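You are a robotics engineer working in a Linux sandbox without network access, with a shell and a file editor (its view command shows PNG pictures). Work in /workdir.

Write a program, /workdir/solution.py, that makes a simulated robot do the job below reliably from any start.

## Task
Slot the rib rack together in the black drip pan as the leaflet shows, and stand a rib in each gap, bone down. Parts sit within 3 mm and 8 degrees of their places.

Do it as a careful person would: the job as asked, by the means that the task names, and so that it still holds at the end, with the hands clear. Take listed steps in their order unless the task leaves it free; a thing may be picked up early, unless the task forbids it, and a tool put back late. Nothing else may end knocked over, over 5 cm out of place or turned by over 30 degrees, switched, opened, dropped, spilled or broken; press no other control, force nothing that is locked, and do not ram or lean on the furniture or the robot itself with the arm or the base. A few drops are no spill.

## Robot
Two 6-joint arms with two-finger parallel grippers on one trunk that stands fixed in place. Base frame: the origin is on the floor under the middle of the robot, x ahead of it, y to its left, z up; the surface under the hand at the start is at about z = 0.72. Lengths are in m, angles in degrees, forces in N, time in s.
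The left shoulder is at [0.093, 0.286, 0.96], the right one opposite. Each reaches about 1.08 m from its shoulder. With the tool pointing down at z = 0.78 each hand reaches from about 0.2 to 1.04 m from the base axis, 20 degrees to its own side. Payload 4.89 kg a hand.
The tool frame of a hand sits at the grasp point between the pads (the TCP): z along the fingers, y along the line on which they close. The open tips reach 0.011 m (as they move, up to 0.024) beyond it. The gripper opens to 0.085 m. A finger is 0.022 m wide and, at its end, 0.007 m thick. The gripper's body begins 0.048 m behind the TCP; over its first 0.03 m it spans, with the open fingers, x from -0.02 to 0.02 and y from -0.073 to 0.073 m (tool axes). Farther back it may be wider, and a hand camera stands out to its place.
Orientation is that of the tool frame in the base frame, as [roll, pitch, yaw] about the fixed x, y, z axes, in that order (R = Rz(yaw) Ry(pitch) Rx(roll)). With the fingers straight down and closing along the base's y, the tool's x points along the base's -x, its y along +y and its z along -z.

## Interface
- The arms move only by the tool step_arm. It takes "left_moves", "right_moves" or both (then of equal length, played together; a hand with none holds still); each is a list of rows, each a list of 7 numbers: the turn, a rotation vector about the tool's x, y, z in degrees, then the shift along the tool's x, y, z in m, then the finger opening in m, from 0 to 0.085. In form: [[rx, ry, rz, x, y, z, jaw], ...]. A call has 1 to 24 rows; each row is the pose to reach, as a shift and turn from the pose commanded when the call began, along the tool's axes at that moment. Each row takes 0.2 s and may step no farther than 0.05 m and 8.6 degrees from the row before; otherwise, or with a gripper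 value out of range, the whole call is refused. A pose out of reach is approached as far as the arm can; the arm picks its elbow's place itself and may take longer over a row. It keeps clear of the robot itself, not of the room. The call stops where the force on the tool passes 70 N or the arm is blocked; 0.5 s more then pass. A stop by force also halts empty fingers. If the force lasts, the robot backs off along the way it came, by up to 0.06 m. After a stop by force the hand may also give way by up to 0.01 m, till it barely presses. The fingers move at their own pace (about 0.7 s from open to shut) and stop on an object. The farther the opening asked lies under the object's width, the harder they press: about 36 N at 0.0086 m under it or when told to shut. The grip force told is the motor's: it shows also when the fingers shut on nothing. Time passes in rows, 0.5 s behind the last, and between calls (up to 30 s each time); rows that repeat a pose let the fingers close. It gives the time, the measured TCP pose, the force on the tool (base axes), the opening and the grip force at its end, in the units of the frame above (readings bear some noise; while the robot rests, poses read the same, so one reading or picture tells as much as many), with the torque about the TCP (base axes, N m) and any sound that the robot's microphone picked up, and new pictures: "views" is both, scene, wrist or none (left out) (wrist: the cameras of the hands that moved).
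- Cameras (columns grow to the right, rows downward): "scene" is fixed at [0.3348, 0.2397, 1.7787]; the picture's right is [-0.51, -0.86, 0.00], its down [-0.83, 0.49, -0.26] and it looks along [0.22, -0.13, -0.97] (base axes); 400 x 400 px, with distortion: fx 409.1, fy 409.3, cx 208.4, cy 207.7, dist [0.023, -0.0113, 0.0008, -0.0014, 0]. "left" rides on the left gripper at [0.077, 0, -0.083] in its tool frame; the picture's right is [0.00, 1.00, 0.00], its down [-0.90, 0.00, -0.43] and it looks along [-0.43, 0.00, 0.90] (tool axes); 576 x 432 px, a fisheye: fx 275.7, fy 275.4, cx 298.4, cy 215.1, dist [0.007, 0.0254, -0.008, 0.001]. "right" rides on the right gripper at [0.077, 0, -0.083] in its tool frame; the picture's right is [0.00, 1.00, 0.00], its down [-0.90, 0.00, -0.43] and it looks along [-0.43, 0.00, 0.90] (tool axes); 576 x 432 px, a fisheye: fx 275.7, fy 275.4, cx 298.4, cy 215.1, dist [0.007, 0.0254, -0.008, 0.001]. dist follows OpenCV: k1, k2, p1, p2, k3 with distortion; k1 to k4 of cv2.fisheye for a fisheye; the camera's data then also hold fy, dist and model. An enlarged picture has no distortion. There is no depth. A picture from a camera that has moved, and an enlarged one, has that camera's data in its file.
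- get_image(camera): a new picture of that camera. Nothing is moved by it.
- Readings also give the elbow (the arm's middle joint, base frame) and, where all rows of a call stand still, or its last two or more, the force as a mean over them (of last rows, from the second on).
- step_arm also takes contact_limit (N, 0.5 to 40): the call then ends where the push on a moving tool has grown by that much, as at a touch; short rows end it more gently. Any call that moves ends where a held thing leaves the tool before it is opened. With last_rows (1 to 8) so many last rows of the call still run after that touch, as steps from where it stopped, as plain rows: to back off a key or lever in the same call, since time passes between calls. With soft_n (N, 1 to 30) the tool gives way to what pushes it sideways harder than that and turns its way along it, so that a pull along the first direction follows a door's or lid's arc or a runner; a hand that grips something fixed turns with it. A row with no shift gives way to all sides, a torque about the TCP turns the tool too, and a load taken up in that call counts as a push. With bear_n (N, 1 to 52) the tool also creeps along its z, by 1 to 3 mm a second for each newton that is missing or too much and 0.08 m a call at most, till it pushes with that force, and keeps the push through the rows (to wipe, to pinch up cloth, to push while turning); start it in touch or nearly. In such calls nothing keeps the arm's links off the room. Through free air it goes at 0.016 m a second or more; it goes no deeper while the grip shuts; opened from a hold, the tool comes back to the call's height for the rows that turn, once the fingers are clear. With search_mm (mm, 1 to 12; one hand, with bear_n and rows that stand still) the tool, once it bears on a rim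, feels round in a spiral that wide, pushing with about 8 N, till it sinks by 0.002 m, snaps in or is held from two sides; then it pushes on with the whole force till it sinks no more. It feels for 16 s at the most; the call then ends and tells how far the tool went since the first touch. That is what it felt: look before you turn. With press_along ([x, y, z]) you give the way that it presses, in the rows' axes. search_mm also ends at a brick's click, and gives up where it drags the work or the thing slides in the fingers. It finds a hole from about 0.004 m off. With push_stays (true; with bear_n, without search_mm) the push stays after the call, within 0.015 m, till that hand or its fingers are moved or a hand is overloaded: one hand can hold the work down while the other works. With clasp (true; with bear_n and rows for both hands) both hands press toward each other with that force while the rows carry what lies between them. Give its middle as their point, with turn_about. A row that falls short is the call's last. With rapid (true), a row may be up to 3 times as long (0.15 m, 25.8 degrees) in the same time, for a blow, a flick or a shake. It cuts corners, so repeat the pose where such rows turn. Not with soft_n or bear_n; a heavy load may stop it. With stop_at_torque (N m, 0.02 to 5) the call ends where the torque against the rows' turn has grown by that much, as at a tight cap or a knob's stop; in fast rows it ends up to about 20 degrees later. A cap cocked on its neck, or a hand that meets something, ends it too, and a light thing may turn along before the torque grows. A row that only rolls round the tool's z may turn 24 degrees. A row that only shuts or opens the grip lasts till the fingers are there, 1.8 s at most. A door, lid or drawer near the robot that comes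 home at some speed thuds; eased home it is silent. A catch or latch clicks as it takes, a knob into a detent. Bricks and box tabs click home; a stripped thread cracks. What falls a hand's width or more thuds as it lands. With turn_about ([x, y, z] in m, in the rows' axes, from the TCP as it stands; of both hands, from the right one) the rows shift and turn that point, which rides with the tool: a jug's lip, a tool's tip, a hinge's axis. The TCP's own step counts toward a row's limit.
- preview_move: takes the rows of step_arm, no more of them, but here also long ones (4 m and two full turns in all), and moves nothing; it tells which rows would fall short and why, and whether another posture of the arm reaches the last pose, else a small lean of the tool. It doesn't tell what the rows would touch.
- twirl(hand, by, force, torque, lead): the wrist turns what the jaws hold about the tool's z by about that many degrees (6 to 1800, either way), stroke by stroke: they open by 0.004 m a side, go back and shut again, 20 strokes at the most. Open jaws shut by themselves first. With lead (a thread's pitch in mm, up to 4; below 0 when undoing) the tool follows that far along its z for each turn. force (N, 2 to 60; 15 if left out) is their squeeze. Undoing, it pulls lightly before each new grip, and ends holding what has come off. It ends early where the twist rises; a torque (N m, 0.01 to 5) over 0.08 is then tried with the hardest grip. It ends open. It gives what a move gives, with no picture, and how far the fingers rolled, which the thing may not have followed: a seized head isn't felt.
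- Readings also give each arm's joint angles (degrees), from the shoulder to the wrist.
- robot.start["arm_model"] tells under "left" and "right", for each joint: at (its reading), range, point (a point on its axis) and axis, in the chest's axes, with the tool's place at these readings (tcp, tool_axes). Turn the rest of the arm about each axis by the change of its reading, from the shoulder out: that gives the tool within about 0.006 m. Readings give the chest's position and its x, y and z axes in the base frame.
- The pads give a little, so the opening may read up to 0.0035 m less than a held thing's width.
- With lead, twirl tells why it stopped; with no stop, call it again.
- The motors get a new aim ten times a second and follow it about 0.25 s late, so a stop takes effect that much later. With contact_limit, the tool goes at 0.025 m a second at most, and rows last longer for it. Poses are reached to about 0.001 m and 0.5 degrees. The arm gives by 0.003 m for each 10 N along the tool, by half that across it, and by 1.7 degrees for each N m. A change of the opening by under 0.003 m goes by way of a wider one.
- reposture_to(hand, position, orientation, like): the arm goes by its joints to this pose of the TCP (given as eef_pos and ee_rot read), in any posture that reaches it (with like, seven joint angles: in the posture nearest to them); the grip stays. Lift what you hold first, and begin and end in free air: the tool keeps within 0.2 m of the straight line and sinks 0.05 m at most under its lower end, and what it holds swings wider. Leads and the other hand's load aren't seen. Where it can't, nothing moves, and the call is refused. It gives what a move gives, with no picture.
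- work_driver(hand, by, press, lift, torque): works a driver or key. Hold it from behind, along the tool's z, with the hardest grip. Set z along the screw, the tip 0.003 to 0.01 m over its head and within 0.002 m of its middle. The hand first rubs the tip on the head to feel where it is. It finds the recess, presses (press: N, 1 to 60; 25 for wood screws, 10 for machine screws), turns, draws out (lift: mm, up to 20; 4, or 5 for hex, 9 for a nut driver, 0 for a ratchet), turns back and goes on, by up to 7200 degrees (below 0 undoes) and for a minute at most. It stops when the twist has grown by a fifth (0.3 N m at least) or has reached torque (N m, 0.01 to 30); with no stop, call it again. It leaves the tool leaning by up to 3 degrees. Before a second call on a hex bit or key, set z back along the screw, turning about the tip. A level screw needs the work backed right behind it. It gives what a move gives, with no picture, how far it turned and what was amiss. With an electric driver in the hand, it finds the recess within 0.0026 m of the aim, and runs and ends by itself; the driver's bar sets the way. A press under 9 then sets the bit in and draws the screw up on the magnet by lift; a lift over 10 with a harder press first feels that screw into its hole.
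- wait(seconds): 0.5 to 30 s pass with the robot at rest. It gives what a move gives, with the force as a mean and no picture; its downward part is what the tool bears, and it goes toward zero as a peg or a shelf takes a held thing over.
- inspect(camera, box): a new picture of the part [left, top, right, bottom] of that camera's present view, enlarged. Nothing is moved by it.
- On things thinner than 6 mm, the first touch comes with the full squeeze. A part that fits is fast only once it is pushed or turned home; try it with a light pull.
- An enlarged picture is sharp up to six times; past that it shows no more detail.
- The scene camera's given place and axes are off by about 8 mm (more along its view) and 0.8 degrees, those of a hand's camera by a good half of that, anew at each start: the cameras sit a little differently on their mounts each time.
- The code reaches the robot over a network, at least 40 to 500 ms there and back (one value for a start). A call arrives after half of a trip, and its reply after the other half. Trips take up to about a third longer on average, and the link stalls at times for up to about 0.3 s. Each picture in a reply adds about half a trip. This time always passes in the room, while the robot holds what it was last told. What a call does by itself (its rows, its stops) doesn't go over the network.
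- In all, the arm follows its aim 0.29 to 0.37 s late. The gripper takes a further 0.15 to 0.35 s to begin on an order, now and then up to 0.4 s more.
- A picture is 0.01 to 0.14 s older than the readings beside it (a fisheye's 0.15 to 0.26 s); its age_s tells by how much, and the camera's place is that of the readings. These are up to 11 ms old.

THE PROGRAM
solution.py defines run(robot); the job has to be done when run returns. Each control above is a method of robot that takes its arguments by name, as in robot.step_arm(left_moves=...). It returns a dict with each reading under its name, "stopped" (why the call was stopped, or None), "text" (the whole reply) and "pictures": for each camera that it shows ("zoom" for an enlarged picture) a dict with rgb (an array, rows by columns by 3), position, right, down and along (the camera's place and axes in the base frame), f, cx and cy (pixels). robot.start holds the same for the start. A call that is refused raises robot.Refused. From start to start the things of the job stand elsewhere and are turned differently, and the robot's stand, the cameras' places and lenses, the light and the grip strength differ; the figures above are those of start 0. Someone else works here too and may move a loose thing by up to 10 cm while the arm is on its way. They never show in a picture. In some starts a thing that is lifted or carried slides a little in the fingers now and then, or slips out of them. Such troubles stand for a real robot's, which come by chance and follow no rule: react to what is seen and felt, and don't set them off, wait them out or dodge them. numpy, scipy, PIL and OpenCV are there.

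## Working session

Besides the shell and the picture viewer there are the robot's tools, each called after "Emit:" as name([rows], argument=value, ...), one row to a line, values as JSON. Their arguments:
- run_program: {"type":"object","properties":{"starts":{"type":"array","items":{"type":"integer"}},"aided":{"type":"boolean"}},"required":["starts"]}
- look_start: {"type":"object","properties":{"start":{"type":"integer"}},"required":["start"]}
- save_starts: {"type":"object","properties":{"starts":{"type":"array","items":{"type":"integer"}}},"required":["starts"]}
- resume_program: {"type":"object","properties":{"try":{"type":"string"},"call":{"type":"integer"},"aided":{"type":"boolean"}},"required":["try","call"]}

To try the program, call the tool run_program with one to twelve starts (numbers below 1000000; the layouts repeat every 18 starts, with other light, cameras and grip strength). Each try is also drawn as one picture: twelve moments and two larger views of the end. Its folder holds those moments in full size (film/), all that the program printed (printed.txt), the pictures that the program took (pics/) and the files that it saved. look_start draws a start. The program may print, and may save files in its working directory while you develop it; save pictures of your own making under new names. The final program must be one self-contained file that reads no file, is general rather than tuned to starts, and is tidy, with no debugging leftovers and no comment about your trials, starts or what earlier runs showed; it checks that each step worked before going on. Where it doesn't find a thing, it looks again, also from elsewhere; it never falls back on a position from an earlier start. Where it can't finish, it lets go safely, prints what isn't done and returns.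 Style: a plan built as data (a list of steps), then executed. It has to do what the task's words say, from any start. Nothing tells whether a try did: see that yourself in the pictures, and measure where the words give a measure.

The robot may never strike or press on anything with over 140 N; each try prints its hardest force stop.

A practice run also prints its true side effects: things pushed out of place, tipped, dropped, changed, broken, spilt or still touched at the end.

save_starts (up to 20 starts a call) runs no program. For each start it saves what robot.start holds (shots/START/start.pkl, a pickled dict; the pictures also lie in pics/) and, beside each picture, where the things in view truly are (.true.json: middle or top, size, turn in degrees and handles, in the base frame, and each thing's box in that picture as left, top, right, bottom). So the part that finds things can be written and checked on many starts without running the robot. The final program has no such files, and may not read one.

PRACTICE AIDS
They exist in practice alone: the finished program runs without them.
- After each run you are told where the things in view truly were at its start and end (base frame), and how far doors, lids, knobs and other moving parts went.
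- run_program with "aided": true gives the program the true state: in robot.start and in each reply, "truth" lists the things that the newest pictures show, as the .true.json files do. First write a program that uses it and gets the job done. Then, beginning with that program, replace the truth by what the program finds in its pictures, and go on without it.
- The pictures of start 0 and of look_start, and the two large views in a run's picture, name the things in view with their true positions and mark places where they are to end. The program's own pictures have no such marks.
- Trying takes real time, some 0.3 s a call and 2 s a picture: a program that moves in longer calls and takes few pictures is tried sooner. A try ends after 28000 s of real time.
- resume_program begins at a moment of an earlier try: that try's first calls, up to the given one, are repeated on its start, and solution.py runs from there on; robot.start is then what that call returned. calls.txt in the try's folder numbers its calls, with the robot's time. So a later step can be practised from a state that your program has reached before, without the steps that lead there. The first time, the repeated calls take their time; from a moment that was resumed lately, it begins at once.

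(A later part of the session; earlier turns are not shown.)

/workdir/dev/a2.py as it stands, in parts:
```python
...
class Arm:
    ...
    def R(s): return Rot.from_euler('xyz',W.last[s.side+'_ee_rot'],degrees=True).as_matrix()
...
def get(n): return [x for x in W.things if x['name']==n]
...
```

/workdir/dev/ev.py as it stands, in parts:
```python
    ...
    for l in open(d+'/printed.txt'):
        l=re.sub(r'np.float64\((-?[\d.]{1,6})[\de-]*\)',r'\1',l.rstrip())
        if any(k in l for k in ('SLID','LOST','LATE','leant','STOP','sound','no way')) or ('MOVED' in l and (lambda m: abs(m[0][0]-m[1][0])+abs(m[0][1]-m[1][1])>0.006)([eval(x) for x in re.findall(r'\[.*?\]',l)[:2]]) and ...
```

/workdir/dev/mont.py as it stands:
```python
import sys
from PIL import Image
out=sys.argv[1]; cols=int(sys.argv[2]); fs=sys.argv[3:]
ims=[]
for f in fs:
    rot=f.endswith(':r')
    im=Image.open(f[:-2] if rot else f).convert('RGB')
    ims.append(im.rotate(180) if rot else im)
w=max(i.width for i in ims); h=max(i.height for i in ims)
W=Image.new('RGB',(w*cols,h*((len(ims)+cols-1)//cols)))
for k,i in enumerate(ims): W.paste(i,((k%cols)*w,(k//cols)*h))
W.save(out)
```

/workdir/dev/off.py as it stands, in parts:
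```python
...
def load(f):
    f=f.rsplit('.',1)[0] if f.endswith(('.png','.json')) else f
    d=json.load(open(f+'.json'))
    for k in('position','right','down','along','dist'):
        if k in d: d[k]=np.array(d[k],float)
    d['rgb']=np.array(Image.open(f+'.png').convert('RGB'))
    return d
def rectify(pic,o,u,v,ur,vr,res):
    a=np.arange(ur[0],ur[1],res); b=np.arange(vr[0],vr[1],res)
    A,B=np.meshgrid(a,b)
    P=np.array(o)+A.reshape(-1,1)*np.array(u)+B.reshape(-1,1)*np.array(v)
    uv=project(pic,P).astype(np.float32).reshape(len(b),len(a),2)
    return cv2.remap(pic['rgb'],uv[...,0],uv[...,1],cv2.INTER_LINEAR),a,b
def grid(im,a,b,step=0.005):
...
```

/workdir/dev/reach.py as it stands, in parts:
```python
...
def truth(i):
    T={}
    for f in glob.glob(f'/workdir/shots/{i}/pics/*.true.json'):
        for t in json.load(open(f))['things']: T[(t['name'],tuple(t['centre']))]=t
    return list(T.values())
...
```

```bash
cd /workdir && cat > dev/shrub.py <<'E'
import pickle,glob,numpy as np,re
from scipy.spatial.transform import Rotation as Rot
def links(side,p,R):
    s=1 if side=='left' else -1
    B=np.array([0.06,0.42*s,0.96]); W=p-0.242*R[:,2]; d=W-B
    r=np.hypot(d[0],d[1]); a=np.arctan2(d[1],d[0])+s*np.arcsin(0.134/r)
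    n=s*np.array([-np.sin(a),np.cos(a),0]); e=s*np.cross(R[:,2],n); e/=np.linalg.norm(e)
    W2=W-0.1*e; W1=W2+0.134*n; v=W1-B; rho=np.linalg.norm(v); v/=rho
    al=(0.425**2-0.392**2+rho**2)/(2*rho); h=np.sqrt(max(0.425**2-al**2,0))
    up=np.array([0,0,1.])-v*v[2]; up/=np.linalg.norm(up)
    return B+al*v+h*up-0.007*n,W1-0.007*n,W2,W,n,rho
if __name__=='__main__':
  for d in sorted(glob.glob('runs/01[01]_*')):
    try: L=pickle.load(open(d+'/log.pkl','rb'))
    except Exception: continue
    pan=[t for l in L for t in l[7] if t['name']=='black drip pan'][0]['centre']; pan=np.array([*pan[:2],0])
    rows=[]
    for l in L:
        if l[1]!='left': continue
        p=np.array(l[2]); R=Rot.from_euler('xyz',l[3],degrees=True).as_matrix()
        E,W1,W2,W,n,rho=links('left',p,R)
        P=np.array([E+(W1-E)*t for t in np.linspace(0,1,41)]+[W1+0.027*n])-pan
        dx=-0.23-P[:,0]; dy=0.452-P[:,1]
        D=np.where(np.maximum(dx,dy)>0,np.hypot(np.maximum(dx,0),np.maximum(dy,0)),np.maximum(dx,dy))
        k=D.argmin(); rows.append((D[k],l[0],k,P[k]))
    rows.sort(key=lambda r:r[0])
    print(d,pan[:2],[(round(r[0],3),r[1],int(r[2]),np.round(r[3],3).tolist()) for r in rows[:2]],'LEANT' if 'leant' in open(d+'/printed.txt').read() else '')
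    if '31' in d: print([(round(r[0],3),r[1],int(r[2]),np.round(r[3],3).tolist()) for r in sorted(rows,key=lambda r:r[1])[:9]])
E
python3 dev/shrub.py | sed 's/np.float64//g'; head -30 runs/011_start31/printed.txt | cut -c1-200
```

```text
runs/010_start1 [ 0.76  -0.007] [((0.044), 34.7, 41, [-0.093, 0.408, 1.051]), ((0.044), 33.6, 41, [-0.096, 0.408, 1.13])] 
runs/010_start12 [ 0.76  -0.007] [((0.04), 42.6, 41, [-0.042, 0.412, 1.13]), ((0.042), 36.4, 41, [-0.039, 0.41, 1.052])] 
runs/010_start2 [ 0.76  -0.007] [((0.04), 37.3, 41, [-0.082, 0.412, 1.012]), ((0.04), 38.7, 41, [-0.082, 0.412, 1.012])] 
runs/010_start3 [ 0.76  -0.057] [((0.044), 35.4, 41, [-0.038, 0.408, 1.014]), ((0.045), 36.9, 41, [-0.038, 0.407, 1.014])] 
runs/010_start4 [ 0.76  -0.057] [((0.049), 162.3, 40, [-0.279, 0.481, 1.022]), ((0.05), 156.0, 40, [-0.28, 0.48, 1.122])] 
runs/010_start9 [ 0.76  -0.207] [((-0.023), 3.8, 41, [-0.207, 0.484, 1.321]), ((0.047), 11.6, 27, [-0.251, 0.41, 1.264])] 
runs/011_start18 [0.71  0.043] [((0.055), 40.1, 41, [-0.133, 0.397, 1.031]), ((0.055), 36.2, 41, [-0.132, 0.397, 1.052])] 
runs/011_start19 [ 0.76  -0.007] [((0.045), 46.6, 41, [-0.095, 0.407, 1.133]), ((0.045), 162.7, 41, [-0.275, 0.449, 1.121])] 
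runs/011_start20 [ 0.76  -0.007] [((0.041), 39.9, 41, [-0.078, 0.411, 1.052]), ((0.041), 46.2, 41, [-0.079, 0.411, 1.133])] 
runs/011_start23 [ 0.76  -0.057] [((0.051), 39.2, 41, [-0.081, 0.401, 1.033]), ((0.051), 33.4, 41, [-0.081, 0.401, 1.133])] 
runs/011_start24 [ 0.76  -0.007] [((0.06), 37.7, 41, [-0.112, 0.392, 1.132]), ((0.061), 39.1, 41, [-0.112, 0.391, 1.051])] 
runs/011_start25 [0.76  0.093] [((0.04), 93.5, 41, [-0.149, 0.412, 1.022]), ((0.041), 89.0, 41, [-0.148, 0.411, 1.04])] 
runs/011_start26 [ 0.76  -0.007] [((0.044), 41.0, 41, [-0.138, 0.408, 1.131]), ((0.045), 37.0, 41, [-0.137, 0.407, 1.012])] 
runs/011_start28 [0.76  0.043] [((0.055), 40.5, 41, [-0.115, 0.397, 1.032]), ((0.055), 36.2, 41, [-0.113, 0.397, 1.053])] 
runs/011_start29 [ 0.76  -0.107] [((0.029), 36.6, 14, [-0.239, 0.424, 1.134]), ((0.03), 37.8, 15, [-0.234, 0.422, 1.141])] 
runs/011_start31 [ 0.71  -0.107] [((0.037), 17.7, 11, [-0.241, 0.417, 1.166]), ((0.037), 19.3, 11, [-0.241, 0.417, 1.166])] LEANT
[((0.068), 3.8, 41, [-0.156, 0.384, 1.323]), ((0.06), 10.5, 25, [-0.243, 0.394, 1.28]), ((0.039), 13.2, 14, [-0.243, 0.415, 1.221]), ((0.046), 15.3, 14, [-0.242, 0.408, 1.22]), ((0.037), 17.7, 11, [-0.241, 0.417, 1.166]), ((0.037), 19.3, 11, [-0.241, 0.417, 1.166]), ((0.037), 20.9, 12, [-0.238, 0.416, 1.172]), ((0.038), 22.6, 14, [-0.242, 0.415, 1.22]), ((0.143), 26.4, 4, [-0.298, 0.326, 1.168])]
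runs/011_start32 [ 0.76  -0.007] [((0.044), 39.8, 41, [-0.139, 0.408, 1.132]), ((0.046), 47.9, 41, [-0.139, 0.406, 1.132])] 
runs/011_start33 [0.71  0.043] [((0.056), 112.2, 41, [-0.272, 0.416, 1.121]), ((0.056), 173.3, 41, [-0.285, 0.441, 1.122])] 
10.5 long slotted rail [0.766, 0.103, 0.746] ('left', 0, 0, -90)
  !! 13.2 the left forearm leant on something, up to 52 N
  !! 15.3 the left forearm leant on something, up to 74 N
  !! STOP 15.3 stopped in row 3 (left hand): the arm was blocked (forearm on something outside); the commanded pose is now the measured one
   grip 0.0033 18.0 [0.9, -1.0, 0.7] [-0.04, -0.02, 0.12]
   put [ 0.5 -0.4 -0.5] [-0.5, 0.1, -1.9] [0.0, 0.02, 0.06] False
   now [0.745, -0.107, 0.742] -90.0 0 [0.724, 0.76] pan [0.71, -0.107, 0.732] -90.0 stand [0.756, 0.172, 0.73] -82.0
  !! 37.0 left hand out of reach, approached as far as the arm can: row 3 (row 3: joint 3 at its end (1 is at the shoulder); short by 0.03 m and 0.0 degrees)
42.6 long slotted rail [0.761, 0.137, 0.746] ('right', 0, 0, -90)
   grip 0.0032 18.4 [-0.2, 0.9, -0.4] [0.05, 0.07, 0.14]
   put [-0.1 -0.5  0.1] [1.7, -0.2, 0.3] [0.06, -0.05, 0.02] False
   now [0.675, -0.107, 0.742] -90.0 0 [0.724, 0.76] pan [0.71, -0.107, 0.732] -90.0 stand [0.756, 0.172, 0.73] -82.0
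67.3 divider plate [0.681, 0.161, 0.76] ('right', 0, 0, 0)
   grip 0.0033 18.0 [0.0, -0.1, 0.1] [-0.02, -0.01, 0.09]
   put [0.9 0.2 0.5] [-0.7, -0.5, 1.4] [-0.01, -0.11, 0.01] False
   now [0.71, 0.003, 0.762] 0.0 0 [0.73, 0.794] pan [0.71, -0.107, 0.732] -90.0 stand [0.756, 0.172, 0.73] -82.0
91.4 divider plate [0.831, 0.183, 0.76] ('right', 30, 0, 0)
   grip 0.0029 17.5 [0.2, 1.7, -0.4] [0.05, -0.02, 0.03]
  SLID 103.9 divider plate [17.5 -0.4 31.5] [17.   0.4 28.9] 2 0.0 w 0.0029
   put [-0.3  0.1  0.2] [0.4, -0.4, 0.3] [-0.06, 0.03, 0.01] False
   now [0.709, -0.051, 0.762] 0.0 0 [0.73, 0.794] pan [0.71, -0.107, 0.732] -90.0 stand [0.756, 0.172, 0.73] -82.0
113.4 divider plate [0.676, 0.196, 0.76] ('right', 0, 0, 0)
   grip 0.0031 17.8 [1.1, -0.1, 0.6] [-0.05, 0.01, 0.03]
   put [0.2 0.2 0.4] [0.4, 0.8, 0.6] [0.0, 0.07, 0.0] False
   now [0.709, -0.107, 0.762] 0.0 0 [0.73, 0.794] pan [0.71, -0.107, 0.732] -90.0 stand [0.756, 0.172, 0.73] -82.0
135.7 divider plate [0.826, 0.218, 0.76] ('right', 30, 0, 0)
   grip 0.0026 16.9 [-0.2, 0.3, -0.5] [-0.01, 0.01, 0.03]
   put [-0.6  0.3  0.7] [0.4, -0.5, 3.6] [0.01, -0.04, 0.02] False
   now [0.709, -0.162, 0.762] 0.0 0 [0.73, 0.794] pan [0.71, -0.107, 0.732] -90.0 stand [0.756, 0.172, 0.73] -82.0
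161.7 divider plate [0.671, 0.23, 0.76] ('right', 0, 0, 0)
```

```bash
cd /workdir && python3 - <<'E'
import pickle,numpy as np,glob
seen={}
for d in sorted(glob.glob('runs/011_*')):
    L=pickle.load(open(d+'/log.pkl','rb'))
    pan=[t for l in L for t in l[7] if t['name']=='black drip pan'][0]['centre']
    for l in L:
        for t in l[7]:
            if t['name'] not in seen: seen[t['name']]=1; print({k:v for k,v in t.items() if k!='box'})
    print(d,[(np.round(np.array(t['centre'])-[*pan[:2],0],3).tolist(),t['yaw']) for t in L[0][7]+L[1][7] if 'leaflet' in t['name'] or 'sheet' in t['name']][:2])
E
ls runs/004_start0/pics/*zoom.png | tr '\n' ' '; python3 dev/mont.py /tmp/m1.png 3 runs/008_start0/pics/{248,249,250,252,263,265}_right.png
```

```text
{'name': 'long slotted rail', 'centre': [0.68, 0.251, 0.746], 'size': [0.27, 0.003, 0.036], 'yaw': 2.0, 'tilt': 0, 'foot_top_z': [0.728, 0.764]}
{'name': 'divider plate', 'centre': [0.601, 0.318, 0.76], 'size': [0.12, 0.003, 0.064], 'yaw': 2.0, 'tilt': 0, 'foot_top_z': [0.728, 0.792]}
{'name': 'rubbed beef rib', 'centre': [0.6, -0.238, 0.75], 'size': [0.144, 0.038, 0.052], 'yaw': -92.0, 'tilt': 0, 'foot_top_z': [0.724, 0.776]}
{'name': 'glaze cup', 'centre': [0.63, -0.396, 0.735], 'size': [0.054, 0.054, 0.03], 'yaw': -90.0, 'tilt': 0, 'foot_top_z': [0.72, 0.75]}
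{'name': 'white rib tray', 'centre': [0.705, -0.245, 0.727], 'size': [0.19, 0.31, 0.014], 'yaw': -94.0, 'tilt': 0, 'foot_top_z': [0.72, 0.734]}
{'name': 'slaw cup', 'centre': [0.75, -0.396, 0.735], 'size': [0.054, 0.054, 0.03], 'yaw': -90.0, 'tilt': 0, 'foot_top_z': [0.72, 0.75]}
{'name': 'grooved plate stand', 'centre': [0.677, 0.321, 0.73], 'size': [0.174, 0.29, 0.021], 'yaw': -88.0, 'tilt': 0, 'foot_top_z': [0.72, 0.741]}
{'name': 'brown takeaway box lid flap', 'centre': [0.69, -0.493, 0.721], 'handles': [[0.69, -0.478, 0.721]], 'moves': 'turns', 'axis': [1.0, 0.0, 0.0], 'pivot': [0.69, -0.515, 0.721], 'now': 0.0, 'shut_open': [90.0, 0.0]}
{'name': 'black drip pan', 'centre': [0.71, 0.043, 0.732], 'size': [0.31, 0.19, 0.024], 'yaw': -90.0, 'tilt': 0, 'foot_top_z': [0.72, 0.744]}
{'name': 'brown takeaway box left lid wing', 'centre': [0.577, -0.593, 0.721], 'handles': [[0.561, -0.581, 0.721]], 'moves': 'turns', 'axis': [0.0, 1.0, 0.0], 'pivot': [0.598, -0.596, 0.721], 'now': 0.0, 'shut_open': [90.0, 0.0]}
{'name': 'rib rack leaflet', 'centre': [1.013, 0.118, 0.853], 'size': [0.42, 0.193, 0.265], 'yaw': -108.0, 'tilt': 0, 'foot_top_z': [0.72, 0.985]}
{'name': 'brown takeaway box lid', 'centre': [0.69, -0.596, 0.721], 'moves': 'turns', 'axis': [1.0, 0.0, 0.0], 'pivot': [0.69, -0.678, 0.721], 'now': 0.0, 'shut_open': [90.0, 0.0]}
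runs/011_start18 []
runs/011_start19 []
runs/011_start20 []
runs/011_start23 []
runs/011_start24 []
{'name': 'brown takeaway box left back ear', 'centre': [0.617, -0.655, 0.721], 'handles': [[0.628, -0.632, 0.721]], 'moves': 'turns', 'axis': [1.0, 0.0, 0.0], 'pivot': [0.616, -0.684, 0.721], 'now': 0.0, 'shut_open': [90.0, 0.0]}
runs/011_start25 []
runs/011_start26 []
runs/011_start28 []
runs/011_start29 []
runs/011_start31 []
runs/011_start32 []
runs/011_start33 []
runs/004_start0/pics/003_zoom.png runs/004_start0/pics/004_zoom.png runs/004_start0/pics/008_zoom.png runs/004_start0/pics/009_zoom.png runs/004_start0/pics/012_zoom.png runs/004_start0/pics/013_zoom.png runs/004_start0/pics/026_zoom.png runs/004_start0/pics/027_zoom.png runs/004_start0/pics/028_zoom.png runs/004_start0/pics/029_zoom.png runs/004_start0/pics/030_zoom.png runs/004_start0/pics/031_zoom.png runs/004_start0/pics/045_zoom.png runs/004_start0/pics/046_zoom.png runs/004_start0/pics/047_zoom.png runs/004_start0/pics/048_zoom.png runs/004_start0/pics/050_zoom.png 
```

View /tmp/m1.png

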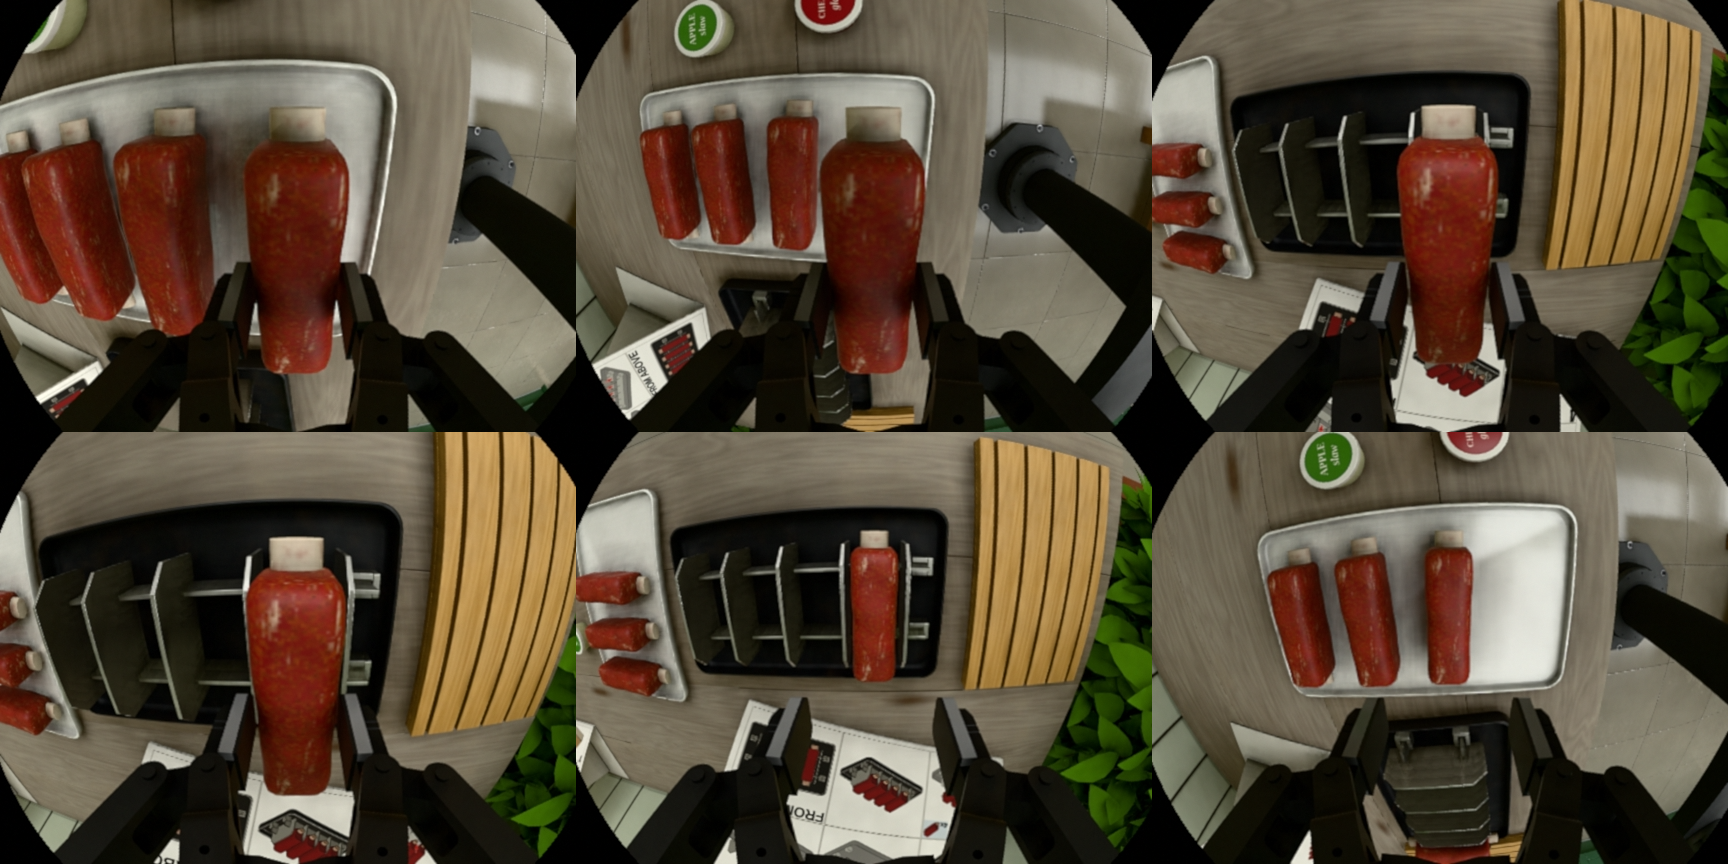

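```bash
mkdir -p /workdir/src && cd /workdir/src && cat > 00_head.py <<'E'
"""Slots the rib rack together in the drip pan and stands a rib in each gap.

The job is the list PLAN at the end of this file. Everything is found with the two hand cameras,
which are first calibrated against the still scene. A pose is a 4 x 4 matrix in the base frame;
a thing's own frame sits at its middle, with x along its length and z up.
"""
from dataclasses import dataclass
from itertools import combinations, product

import cv2
import numpy as np
from scipy.optimize import least_squares
from scipy.spatial.transform import Rotation

TABLE = 0.72
UP = np.array([0.0, 0.0, 1.0])

# Length, thickness and height of the things.
SIZE = {
    "pan": (0.19, 0.31, 0.024),
    "stand": (0.29, 0.174, 0.021),
    "rail": (0.27, 0.003, 0.036),
    "divider": (0.12, 0.003, 0.064),
    "rib": (0.144, 0.038, 0.052),
}
# Height of a part's foot over the table where it belongs, and the way down from its first touch.
SEAT_FOOT = {"rail": 0.004, "divider": 0.010, "rib": 0.040}
ENTRY = {"rail": 0.018, "divider": 0.030, "rib": 0.034}
GROOVES = (-0.07, -0.035, 0.0, 0.035, 0.07)
GROOVE_FOOT = 0.008


class Trouble(Exception):
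    """A step cannot be finished."""


@dataclass(eq=False)
class Thing:
    kind: str
    pose: np.ndarray

    @property
    def size(self):
        return np.array(SIZE[self.kind])

    @property
    def place(self):
        return self.pose[:3, 3]
E
cat > 10_geometry.py <<'E'
# ---------------------------------------------------------------- geometry

def shift(x=0.0, y=0.0, z=0.0):
    pose = np.eye(4)
    pose[:3, 3] = x, y, z
    return pose


def turn(axis, degrees):
    i, j = {"x": (1, 2), "y": (2, 0), "z": (0, 1)}[axis]
    c, s = np.cos(np.radians(degrees)), np.sin(np.radians(degrees))
    pose = np.eye(4)
    pose[i, i], pose[i, j], pose[j, i], pose[j, j] = c, -s, s, c
    return pose


def twist(vector):
    """The pose made of a shift (m) and a rotation vector (radians)."""
    pose = shift(*vector[:3])
    pose[:3, :3] = Rotation.from_rotvec(vector[3:]).as_matrix()
    return pose


def untwist(pose):
    return np.r_[pose[:3, 3], Rotation.from_matrix(pose[:3, :3]).as_rotvec()]


def inverse(pose):
    return np.linalg.inv(pose)


def carry(pose, points):
    return np.asarray(points, float) @ pose[:3, :3].T + pose[:3, 3]


def unit(vectors):
    return vectors / np.maximum(np.linalg.norm(vectors, axis=-1, keepdims=True), 1e-12)


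def raised(pose, height):
    return shift(z=height) @ pose


def heading(pose):
    """The yaw of a thing or a tool, read from its y axis."""
    return np.degrees(np.arctan2(-pose[0, 1], pose[1, 1]))


def apart(a, b):
    """Distance and angle between two poses."""
    change = untwist(inverse(a) @ b)
    return np.linalg.norm(change[:3]), np.degrees(np.linalg.norm(change[3:]))


def downward(yaw=0.0, pitch=0.0, roll=0.0):
    """A tool that points down; pitch leans its tips toward +x, roll toward +y."""
    return turn("z", yaw) @ turn("x", roll) @ turn("y", 180 - pitch)


def between(a, b, share):
    """A pose on the way from a to b; the yaw never passes through the robot's own direction."""
    yaw_a, yaw_b = heading(a), heading(b)
    lean_a, lean_b = (turn("z", -yaw_a) @ a)[:3, :3], (turn("z", -yaw_b) @ b)[:3, :3]
    change = Rotation.from_matrix(lean_a.T @ lean_b).as_rotvec()
    pose = shift(*(a[:3, 3] + share * (b[:3, 3] - a[:3, 3])))
    pose[:3, :3] = (turn("z", yaw_a + share * (yaw_b - yaw_a))[:3, :3] @ lean_a
                    @ Rotation.from_rotvec(share * change).as_matrix())
    return pose


def box_distance(points, thing):
    """Signed distance of points from a thing's bounding box."""
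    beyond = np.abs(carry(inverse(thing.pose), points)) - thing.size / 2
    return np.linalg.norm(np.maximum(beyond, 0), axis=-1) + np.minimum(beyond.max(axis=-1), 0)


def lattice(*ranges):
    return np.array(list(product(*ranges)), float)
E
cat > 20_camera.py <<'E'
# ---------------------------------------------------------------- pictures

class View:
    """A hand camera's picture, placed with that hand's present calibration."""

    def __init__(self, hand, picture, tool, opening):
        self.hand, self.tool, self.opening = hand, tool, opening
        self.rgb = np.asarray(picture["rgb"], np.uint8)
        self.focal = np.array([picture["f"], picture.get("fy", picture["f"])])
        self.centre = np.array([picture["cx"], picture["cy"]])
        self.fisheye = picture["dist"] if picture.get("model") == "fisheye" else None
        given = shift(*picture["position"])
        given[:3, :3] = Rotation.from_matrix(
            np.column_stack([picture["right"], picture["down"], picture["along"]])).as_matrix()
        self.given = given

    @property
    def pose(self):
        return self.given @ self.hand.mount

    @property
    def eye(self):
        return self.pose[:3, 3]

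    def spread(self, angle):
        k, square = self.fisheye, angle * angle
        return angle * (1 + square * (k[0] + square * (k[1] + square * (k[2] + square * k[3]))))

    def project(self, points):
        local = carry(inverse(self.pose), points)
        side, depth = local[..., :2], local[..., 2:]
        if self.fisheye is None:
            return self.centre + self.focal * side / np.maximum(depth, 1e-6)
        radius = np.maximum(np.linalg.norm(side, axis=-1, keepdims=True), 1e-9)
        angle = np.minimum(np.arctan2(radius, depth), 1.6)
        return self.centre + self.focal * side / radius * self.spread(angle)

    def bearings(self, pixels):
        """Unit rays of a fisheye's pixels, in the camera's own axes."""
        side = (pixels - self.centre) / self.focal
        radius = np.maximum(np.linalg.norm(side, axis=-1, keepdims=True), 1e-9)
        angle = radius.copy()
        for _ in range(12):
            angle += radius - self.spread(angle)
        return np.concatenate([side / radius * np.sin(angle), np.cos(angle)], axis=-1)
E
cat > 30_arm.py <<'E'
# ---------------------------------------------------------------- arms

FINGER_TIP = 0.024
CAMERA = np.array([0.077, 0.0, -0.083])


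def tip_reach(opening):
    """How far the finger tips stand out beyond the TCP at this opening."""
    return FINGER_TIP - 0.057 * (1 - np.sqrt(1 - ((opening / 2 - 0.005) / 0.057) ** 2))


def hand_points(opening):
    """Points on the surface of the fingers, knuckles, body and camera, in the tool frame."""
    tip, half = tip_reach(opening), opening / 2
    across = (-0.011, -0.0055, 0.0, 0.0055, 0.011)
    one_side = np.vstack([
        lattice(across, half + np.array([0.001, 0.0035, 0.0065]), [tip]),
        lattice(across, half + np.array([0.0065, 0.013]), tip - np.array([0.0065, 0.015, 0.025])),
        lattice((-0.014, 0.0, 0.014), half + np.array([0.012, 0.019, 0.026, 0.032]), [tip - 0.047]),
        lattice((-0.02, 0.0, 0.02), (0.02, 0.04, 0.06, min(0.073, 0.062 + half / 3)), (-0.05, -0.075)),
    ])
    camera = CAMERA + lattice((-0.02, 0.0, 0.02), (-0.018, 0.0, 0.018), (-0.02, 0.02))
    return np.vstack([one_side, one_side * [1, -1, 1], camera])


class Hand:
    """One arm with its gripper and camera. `aim` is the pose that it was last told."""

    STRETCH = 0.803

    def __init__(self, robot, side):
        self.robot, self.side = robot, side
        self.outward = 1 if side == "left" else -1
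        model = robot.start["arm_model"][side]
        self.base = np.array(model["point"][0]) + robot.start["chest position"]
        self.reply = robot.start
        self.aim, self.readings = self.measured, 1
        self.jaw = min(self.width, 0.085)
        self.mount = np.eye(4)
        self.load = None

    @property
    def measured(self):
        pose = shift(*self.reply[self.side + "_eef_pos"])
        pose[:3, :3] = Rotation.from_euler("xyz", self.reply[self.side + "_ee_rot"], degrees=True).as_matrix()
        return pose

    @property
    def width(self):
        return self.reply[self.side + "_width"]

    @property
    def force(self):
        return np.array(self.reply[self.side + "_force"])

    def limb(self, tool):
        """Elbow, first wrist joint and sideways axis of the arm, and how far it is stretched."""
        wrist = tool[:3, 3] - 0.242 * tool[:3, 2]
        x, y, _ = wrist - self.base
        angle = np.arctan2(y, x) + self.outward * np.arcsin(min(1.0, 0.134 / np.hypot(x, y)))
        side = np.array([-np.sin(angle), np.cos(angle), 0.0])
        joint = wrist - 0.1 * unit(np.cross(tool[:3, 2], side)) + 0.134 * self.outward * side
        stretch = np.linalg.norm(joint - self.base)
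        line = (joint - self.base) / stretch
        along = (0.425 ** 2 - 0.392 ** 2 + stretch ** 2) / (2 * stretch)
        rise = np.sqrt(max(0.425 ** 2 - along ** 2, 0.0))
        elbow = self.base + along * line + rise * unit(UP - line[2] * line)
        return elbow, joint, self.outward * side, stretch

    def reaches(self, tool):
        return self.limb(tool)[3] < self.STRETCH

    def play(self, poses, **options):
        """Runs through poses, one a row. Returns why the arm stopped, or None."""
        for first in range(0, len(poses), 24):
            part, back = poses[first:first + 24], inverse(self.aim)
            changes = [untwist(back @ pose) for pose in part]
            rows = [[*map(float, np.degrees(c[3:])), *map(float, c[:3]), float(self.jaw)] for c in changes]
            self.reply = self.robot.step_arm(**{self.side + "_moves": rows}, **options)
            if self.reply["stopped"]:
                self.aim, self.readings = self.measured, 0
                return self.reply["stopped"]
            # The aim is not told after a stop, so it is averaged from the readings that follow.
            self.readings = min(self.readings + 1, 8)
            error = untwist(inverse(part[-1]) @ self.measured)
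            loaded = np.linalg.norm(self.force) > 4.5
            self.aim = part[-1] @ twist(error * (0 if loaded else 1 / self.readings))
        return None

    def move(self, *goals, step=0.04, settle=0, **options):
        """Moves through the goals in straight lines, then rests for `settle` rows."""
        poses, last = [], self.aim
        for goal in goals:
            distance, angle = apart(last, goal)
            angle = max(angle, abs(heading(goal) - heading(last)))
            count = int(np.ceil(max(distance / step, angle / 6.5, 1)))
            poses += [between(last, goal, k / count) for k in range(1, count + 1)]
            last = goal
        return self.play(poses + [last] * settle, **options)

    def set_jaw(self, opening):
        self.jaw = opening
        return self.play([self.aim])

    def view(self, reply, name):
        self.reply = reply
        return View(self, reply["pictures"][name], self.measured, self.width)

    def look(self):
        return self.view(self.robot.get_image(camera=self.side), self.side)
E
python3 - <<'E'
import numpy as np
exec(open('/workdir/src/00_head.py').read()+open('/workdir/src/10_geometry.py').read())
print(np.round(downward(0,30,0),3),np.round(downward(0,0,20),3),heading(downward(40,30,10)))
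E
```

```text
[[-0.866  0.     0.5    0.   ]
 [ 0.     1.     0.     0.   ]
 [-0.5    0.    -0.866  0.   ]
 [ 0.     0.     0.     1.   ]] [[-1.     0.     0.     0.   ]
 [ 0.     0.94   0.342  0.   ]
 [-0.     0.342 -0.94   0.   ]
 [ 0.     0.     0.     1.   ]] 40.0
```

```bash
cd /workdir && cat > dev/t.py <<'E'
from off import *
from reach import truth
ims=[]
for i in (0,1,5,9,11,13):
    T=truth(i); pan=[t for t in T if t['name']=='black drip pan'][0]['centre']
    pic=load(f'shots/{i}/pics/000_left.png')
    im,a,b=rectify(pic,[pan[0],pan[1],0.72],[0,-1,0],[-1,0,0],(-0.75,0.15),(-0.35,0.5),0.0016)
    im=grid(im,a,b,0.1); cv2.putText(im,f'{i} {pan[:2]}',(200,500),0,0.7,(255,255,255),2); ims.append(im)
Image.fromarray(np.vstack([np.hstack(ims[:3]),np.hstack(ims[3:])])).save('/tmp/m1.png')
E
python3 dev/t.py
```

```text
(no output)
```

View /tmp/m1.png

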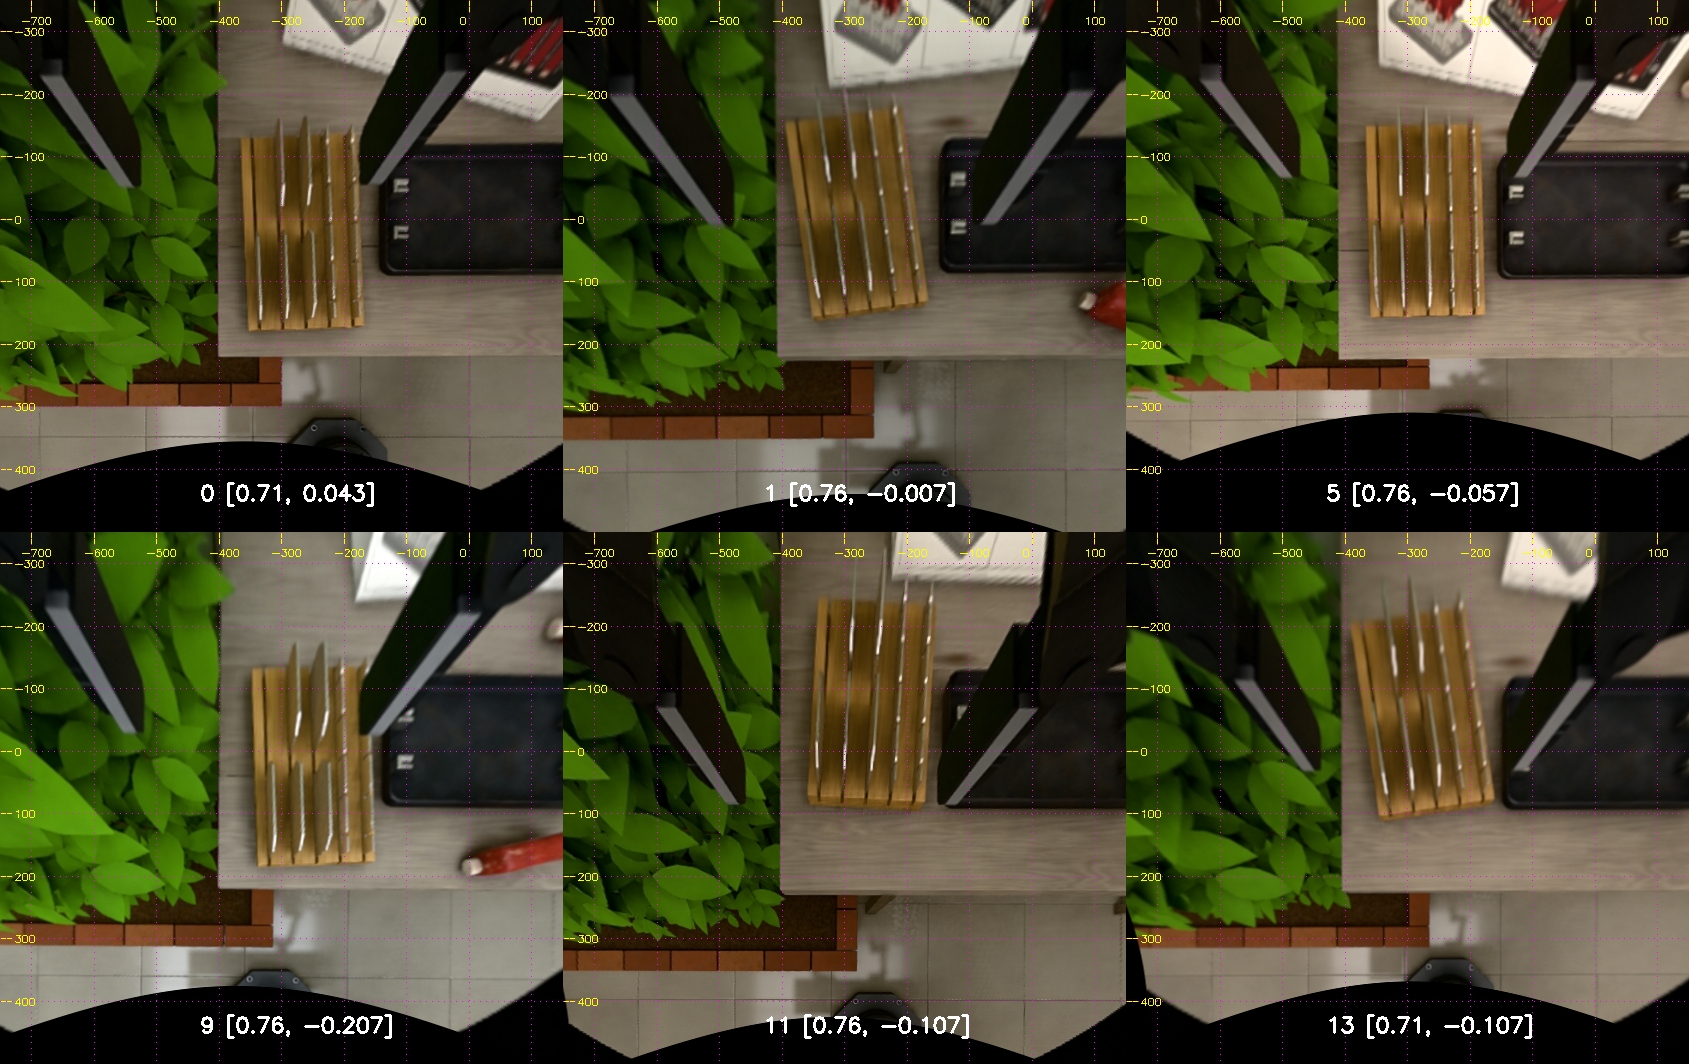

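```bash
cd /workdir/src && python3 - <<'E'
s=open('30_arm.py').read()
s=s.replace('''            if self.reply["stopped"]:
                self.aim, self.readings = self.measured, 0
                return self.reply["stopped"]
''','''            stopped = self.reply["stopped"]
            if stopped:
                on_line = "row's line" in stopped
                self.aim = nearest_on([self.aim] + part, self.measured) if on_line else self.measured
                self.readings = 1 if on_line else 0
                return stopped
''')
open('30_arm.py','w').write(s)
s=open('10_geometry.py').read()
s=s.replace('''def box_distance(''','''def nearest_on(path, pose):
    """The pose on a path that lies nearest to this one."""
    stops = [between(a, b, share) for a, b in zip(path, path[1:]) for share in np.linspace(0, 1, 13)]
    return min(stops, key=lambda stop: np.linalg.norm(stop[:3, 3] - pose[:3, 3]))


def box_distance(''')
open('10_geometry.py','w').write(s)
E
cat > 50_moves.py <<'E'
# ---------------------------------------------------------------- getting about

CARRY_FOOT = TABLE + 0.115
PARKED = {"left": shift(0.36, 0.38, 1.05) @ downward(), "right": shift(0.42, -0.55, 1.05) @ downward()}
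SHRUB_CORNER = np.array([-0.23, 0.452])

# The ways in which a part may be gripped: lean along and across it, place along it, depth, opening.
GRIPS = {
    "rail": dict(pitch=(0, 12, 24), roll=(0,), offset=(0, 0.015, -0.015, -0.03), depth=(0.018, 0.014),
                 opening=(0.016,)),
    "divider": dict(pitch=(0, 15, 30, 38, 45), roll=(0,), offset=(0, -0.012, -0.024), depth=(0.028, 0.022),
                    opening=(0.016,)),
    "rib": dict(pitch=(0, 15, -15, 28, -28), roll=(0, 8, -8, 16, -16, 25, -25), offset=(0, 0.02, -0.02),
                depth=(0.016,), opening=(0.06, 0.052, 0.046)),
}


@dataclass
class Grip:
    hand: Hand
    local: np.ndarray
    held: np.ndarray
    opening: float
    reverse: bool


def grip_pose(size, pitch, roll, offset, depth):
    """The tool in a thing's frame, with its lowest finger corner `depth` under the thing's top."""
    lean = downward(0, pitch, roll)
    reach = tip_reach(size[1])
    drop = reach * np.cos(np.radians(pitch)) + 0.011 * abs(np.sin(np.radians(pitch)))
    return shift(offset - 0.012 * lean[0, 2], -0.012 * lean[1, 2], size[2] / 2 - depth + drop) @ lean


def lift_to_carry(thing_pose, kind):
    """How far a thing has to rise to pass over everything on the table."""
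    return max(CARRY_FOOT - (thing_pose[2, 3] - SIZE[kind][2] / 2), 0.05)


class Mover:
    """Moves the hands about the table, clear of the shrub, the things and each other."""

    def __init__(self, robot):
        self.hands = {side: Hand(robot, side) for side in ("right", "left")}
        self.shrub = None

    def room(self, hand, tool):
        """Free space between an arm and the shrub at the table's left end."""
        if self.shrub is None:
            return 1.0
        elbow, joint, side, _ = hand.limb(tool)
        share = np.linspace(0, 1, 15)[:, None]
        points = np.vstack([elbow + share * (joint - elbow) - 0.007 * side, joint + 0.02 * side, tool[:3, 3]])
        radius = np.r_[0.062 - 0.016 * share[:, 0] ** 2, 0.043, 0.075]
        short = self.shrub - points[:, :2]
        return (np.linalg.norm(np.maximum(short, 0), axis=1) + np.minimum(short.max(axis=1), 0) - radius).min()

    def allows(self, hand, tool):
        return hand.reaches(tool) and self.room(hand, tool) > 0

    def within_reach(self, hand, tool):
        """The nearest pose with the same orientation that the arm can take with room to spare."""
        home = unit((hand.base - tool[:3, 3]) * [1, 1, 0])
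        for distance in np.arange(0, 0.4, 0.02):
            for way in (home, [0, -1, 0], [-1, 0, 0]):
                moved = shift(*(distance * np.array(way))) @ tool
                if hand.limb(moved)[3] < hand.STRETCH - 0.01 and self.room(hand, moved) > 0.02:
                    return moved
        return PARKED[hand.side]

    def route(self, hand, goal):
        """Poses that lead to the goal by the shortest of a few ways that keeps off the shrub."""
        start = hand.aim
        wanted = min(self.room(hand, start), self.room(hand, goal), 0.025) - 0.002
        asides = [shift(0, -0.1), shift(-0.08, -0.16), shift(-0.12, 0)]
        ways = [[]] + [[aside @ end] for aside in asides for end in (goal, start)]
        ways += [[one @ start, other @ goal] for one, other in product(asides, asides)]

        def shortfall(vias):
            path = [start, *vias, goal]
            poses = [between(a, b, share) for a, b in zip(path, path[1:]) for share in np.linspace(0.08, 1, 12)]
            return max(max(wanted - self.room(hand, pose), hand.limb(pose)[3] - hand.STRETCH - 0.008, 0)
                       for pose in poses)

        best = next((vias for vias in ways if shortfall(vias) == 0), None)
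        return [*(min(ways, key=shortfall) if best is None else best), goal]

    def travel(self, hand, goal, settle=2):
        """Parks the other hand, then goes to a pose in the free air over the table."""
        for other in self.hands.values():
            if other is not hand:
                self.park(other)
        return hand.move(*self.route(hand, goal), settle=settle)

    def park(self, hand):
        if apart(hand.aim, PARKED[hand.side])[0] > 0.02:
            hand.move(*self.route(hand, PARKED[hand.side]))

    def view_from(self, hand, point, distance=0.3, yaw=0, pitch=0, roll=0):
        """A picture of a point, taken from that distance or from as near as the arm can."""
        tool = downward(yaw, pitch, roll)
        tool[:3, 3] = point - tool[:3, :3] @ (distance * unit(np.array([-0.25, 0, 0.97])) + CAMERA)
        tool[2, 3] = max(tool[2, 3], TABLE + 0.16)
        hand.jaw = 0.085
        self.travel(hand, self.within_reach(hand, tool))
        return hand.look()

    def choose_grip(self, thing, seat, others, around_seat):
        """The plainest grip with which an arm can both take the thing and set it on its seat."""
        ways = GRIPS[thing.kind]
        options = []
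        for pitch, roll, offset, depth, opening in product(*ways.values()):
            cost = ((pitch / 25) ** 2 + abs(roll) / 7 + abs(offset) / 0.015 + (ways["depth"][0] - depth) / 0.006
                    + (ways["opening"][0] - opening) / 0.012 + 0.1 * (pitch < 0))
            options.append((cost, pitch, roll, offset, depth, opening))
        best, best_cost = None, np.inf
        rises = lift_to_carry(thing.pose, thing.kind), lift_to_carry(seat, thing.kind)
        for cost, pitch, roll, offset, depth, opening in sorted(options):
            if cost >= best_cost:
                break
            local = grip_pose(thing.size, pitch, roll, offset, depth)
            held = grip_pose(thing.size, pitch, 0, offset, depth)
            for hand, half_turn, reverse in product(self.hands.values(), (0, 180), (False, True)):
                take = thing.pose @ turn("z", half_turn) @ local
                put = seat @ turn("z", half_turn + 180 * reverse) @ held
                if max(abs(heading(take)), abs(heading(put))) > 125:
                    continue
                poses = [take, put, raised(take, rises[0]), raised(put, rises[1])]
                if not all(hand.reaches(pose) for pose in poses):
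                    continue
                room = min(self.room(hand, pose) for pose in poses)
                if room < 0:
                    continue
                gap = min(clearance(take, opening, others), clearance(put, thing.size[1] + 0.002, around_seat) + 0.002)
                total = (cost + max(0.02 - room, 0) / 0.015 + max(0.004 - gap, 0) / 0.001 + 3 * (gap < 0)
                         + (abs(heading(take)) + abs(heading(put))) / 400
                         + 0.3 * (apart(hand.aim, PARKED[hand.side])[0] < 0.02))
                if total < best_cost:
                    flip = turn("z", half_turn)
                    best, best_cost = Grip(hand, flip @ local, flip @ held, opening, reverse), total
        return best


def clearance(tool, opening, things):
    points = carry(tool, hand_points(opening))
    near = [thing for thing in things if np.linalg.norm(thing.place - tool[:3, 3]) < 0.35]
    return min([box_distance(points, thing).min() for thing in near] + [points[:, 2].min() - TABLE])
E
cat > /workdir/dev/build.py <<'E'
import sys,glob
parts=[open(f).read().rstrip('\n') for f in sorted(glob.glob('/workdir/src/[0-9]*.py'))]
src='\n\n\n'.join(parts)+'\n'
open('/workdir/dev/prog.py','w').write(src)
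for extra in sys.argv[1:]: src+='\n\n'+open(f'/workdir/dev/{extra}.py').read()
open('/workdir/solution.py','w').write(src)
compile(src,'solution','exec'); print(len(src.split('\n')),'lines')
E
cd /workdir && python3 dev/build.py && cat > dev/t.py <<'E'
from prog import *
import pickle,time
from reach import truth
class R: pass
K={'long slotted rail':'rail','divider plate':'divider','rubbed beef rib':'rib','black drip pan':'pan','grooved plate stand':'stand'}
def things(T): return [Thing(K[t['name']],shift(*t['centre'])@turn('z',t['yaw']+(90 if K[t['name']] in('pan','stand') else 0))) for t in T if t['name'] in K]
for i in range(18):
    r=R(); r.start=pickle.load(open(f'/workdir/shots/{i}/start.pkl','rb')); m=Mover(r)
    T=things(truth(i)); g=lambda k:[t for t in T if t.kind==k]
    pan=g('pan')[0] if g('pan') else Thing('pan',shift(0.76,-0.007,0.732))
    st=g('stand')[0] if g('stand') else Thing('stand',shift(0.81,0.22,0.73))
    m.shrub=pan.place[:2]+SHRUB_CORNER
    P=[Thing(k,st.pose@shift(a,b,-0.0105+0.008+SIZE[k][2]/2)) for k,a,b in [('rail',0,-.07),('rail',0,-.035),('divider',-.076,0),('divider',.076,0),('divider',-.076,.035),('divider',.076,.035),('divider',-.076,.07)]]
    S=[pan.pose@shift(a,0,0.010)@turn('z',90) for a in(.035,-.035)]+[pan.pose@shift(0,b,0.03) for b in (.11,.055,0,-.055,-.11)]
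    done=[]; line=f'{i:2d} room0 {m.room(m.hands["left"],m.hands["left"].aim)*1e3:.0f} '; t0=time.time()
    def d(gr,t,s):
        if gr is None: return '---- '
        tk=t.pose@gr.local; z=(inverse(t.pose)@tk)[:3,2]
        return f'{gr.hand.side[0]}{np.degrees(np.arcsin(abs(z[0]))):.0f}'+(f'r{np.degrees(np.arcsin(abs(z[1]))):.0f}' if abs(z[1])>.01 else '')+f'/{(gr.local[0,3]+.012*z[0])*1e3:.0f}'+(f'o{gr.opening*1e3:.0f}' if t.kind=='rib' else '')+f'({min(m.room(gr.hand,tk),.099)*1e3:.0f},{min(.02,clearance(tk,gr.opening,oth))*1e3:.0f}) '
    for k,(p,s) in enumerate(zip(P,S)):
        oth=P[k+1:]+[st]
        gr=m.choose_grip(p,s,oth,done+g('rib')); line+=d(gr,p,s); done.append(Thing(p.kind,s))
    line+='| '; ribs=g('rib')
    for p,b in zip(ribs,(.0825,.0275,-.0275,-.0825)):
        s=pan.pose@shift(0,b,0.054); oth=[q for q in ribs if q is not p]+[pan]
        gr=m.choose_grip(p,s,oth,done); line+=d(gr,p,s); done.append(Thing('rib',s))
    print(line,'%.1fs'%(time.time()-t0))
E
python3 dev/t.py
```

```text
446 lines
 0 room0 4 l0/-0(42,5) l0/-0(12,5) r15/-0(99,13) r45/-12(97,3) l15/-0(20,12) ---- l15/-0(23,20) | r0/0o60(99,7) r0/-0o60(99,7) r0/0o60(99,7) r0/-0o60(99,7)  0.1s
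 1 room0 58 l0/0(28,5) l0/0(2,5) r15/0(99,13) r45/-24(90,3) r15/0(72,12) ---- r30/0(38,20) | r0/0o60(99,20) r0/0o60(99,7) r0/0o60(99,7) r15/0o60(99,20)  0.2s
 2 room0 90 l0/0(23,5) l12/15(2,5) r15/0(99,12) ---- r30/0(65,11) ---- l30/0(22,20) | r0/0o60(99,20) r0/-0o60(99,20) r0r8/-0o60(99,9) r0/-0o60(99,16)  0.2s
 3 room0 37 l12/0(12,5) r24/15(99,4) r15/0(99,13) ---- r30/0(65,11) ---- r30/0(30,20) | r0/0o60(99,7) r0/0o60(99,7) r0/-0o60(99,7) r0/-0o60(99,7)  0.1s
 4 room0 15 r0/0(99,5) r0/0(99,5) r0/0(93,13) r30/-0(99,11) r15/0(58,13) r38/0(66,16) r15/0(23,20) | r0/0o60(99,20) r15/0o60(99,20) r0/0o60(99,7) r0/0o60(99,7)  0.1s
 5 room0 -47 r0/0(99,5) r12/15(99,5) r0/0(99,13) r30/-12(99,11) r15/0(75,12) r45/0(73,15) r15/0(40,20) | r0/0o60(99,20) r0r16/0o60(99,20) r0/0o60(99,7) r0/0o60(99,8)  0.1s
 6 room0 38 l0/-0(43,5) l0/-0(19,5) r15/-0(99,13) r38/0(99,7) r15/-0(83,13) r45/-24(79,16) r30/-0(48,20) | r0/0o60(99,7) r0/0o60(99,7) r0/-0o60(99,7) r15/0o60(99,20)  0.1s
 7 room0 20 l0/0(59,5) l0/0(29,5) l15/0(48,12) l15/-12(0,13) l15/0(47,12) l45/-24(7,15) l15/0(41,20) | l0/0o60(99,7) r0/0o60(99,7) r0/-0o60(99,7) r0/0o60(99,20)  0.1s
 8 room0 73 l0/0(34,5) r12/15(99,5) r15/0(97,13) r38/-12(97,7) r15/0(62,12) ---- l15/0(26,20) | r0/0o60(99,7) r0/0o60(99,7) r0/0o60(99,7) r0/0o60(99,20)  0.1s
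 9 room0 -29 r0/-0(99,5) r0/-0(99,5) r0/-0(99,12) r0/-0(99,12) r0/-0(79,12) r15/-0(73,20) r0/-0(44,20) | r0/0o60(99,20) r0/0o60(99,20) r0/0o60(99,20) r0/-0o60(99,20)  0.0s
10 room0 -26 l0/0(44,5) l0/0(14,5) r30/-0(97,11) ---- l30/-0(47,11) ---- l30/-0(27,20) | r0/-0o60(99,20) r28/0o60(99,20) r0/0o60(99,7) r0/0o60(99,7)  0.1s
11 room0 43 r12/0(99,5) r12/0(99,3) r15/0(99,13) r38/0(99,7) r15/0(71,13) r45/-24(77,16) r15/-12(35,20) | r0/0o60(99,20) r15/-0o60(99,20) r0/0o60(99,20) r0/-0o60(99,20)  0.1s
12 room0 -61 l0/-0(21,5) l0/-0(0,5) r30/-0(90,11) ---- r38/-24(54,7) ---- l45/-0(11,20) | r0/-0o60(99,20) r0/0o60(99,20) r15/-0o60(99,20) r0/0o60(99,20)  0.1s
13 room0 -24 r0/0(99,5) r0/0(99,5) r0/0(99,12) r30/0(88,11) r0/0(74,13) r30/0(54,16) r0/0(39,20) | r0/0o60(99,7) r0/0o60(99,7) r0/-0o60(99,7) r0/-0o60(99,8)  0.1s
14 room0 89 r0/0(99,5) r12/15(99,5) r15/0(93,12) r38/-12(99,7) r15/0(59,13) ---- l15/0(22,20) | r0/-0o60(99,20) r0/-0o60(99,20) l0r16/-0o60(90,20) r0r8/-0o60(99,20)  0.2s
15 room0 -56 l0/0(54,5) l0/0(24,5) r15/0(99,12) r45/-24(99,3) r30/0(78,11) ---- l30/0(43,20) | r0/0o60(99,7) r0/0o60(99,7) r15/0o60(99,20) r0/0o60(99,20)  0.1s
16 room0 21 l0/0(29,5) l0/0(8,5) r15/-12(99,13) ---- r30/0(77,11) ---- r38/0(43,20) | r0/0o60(99,7) r0/0o60(99,7) r0/0o60(99,7) r28/-0o60(99,20)  0.1s
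17 room0 3 l0/0(30,5) r24/15(99,4) r15/0(89,13) r38/-24(95,7) l15/0(9,13) ---- l15/0(14,20) | r0/-0o60(99,20) r0r8/-0o60(99,20) r0r25/-0o60(99,5) r0r16/-0o52(99,4)  0.8s
```

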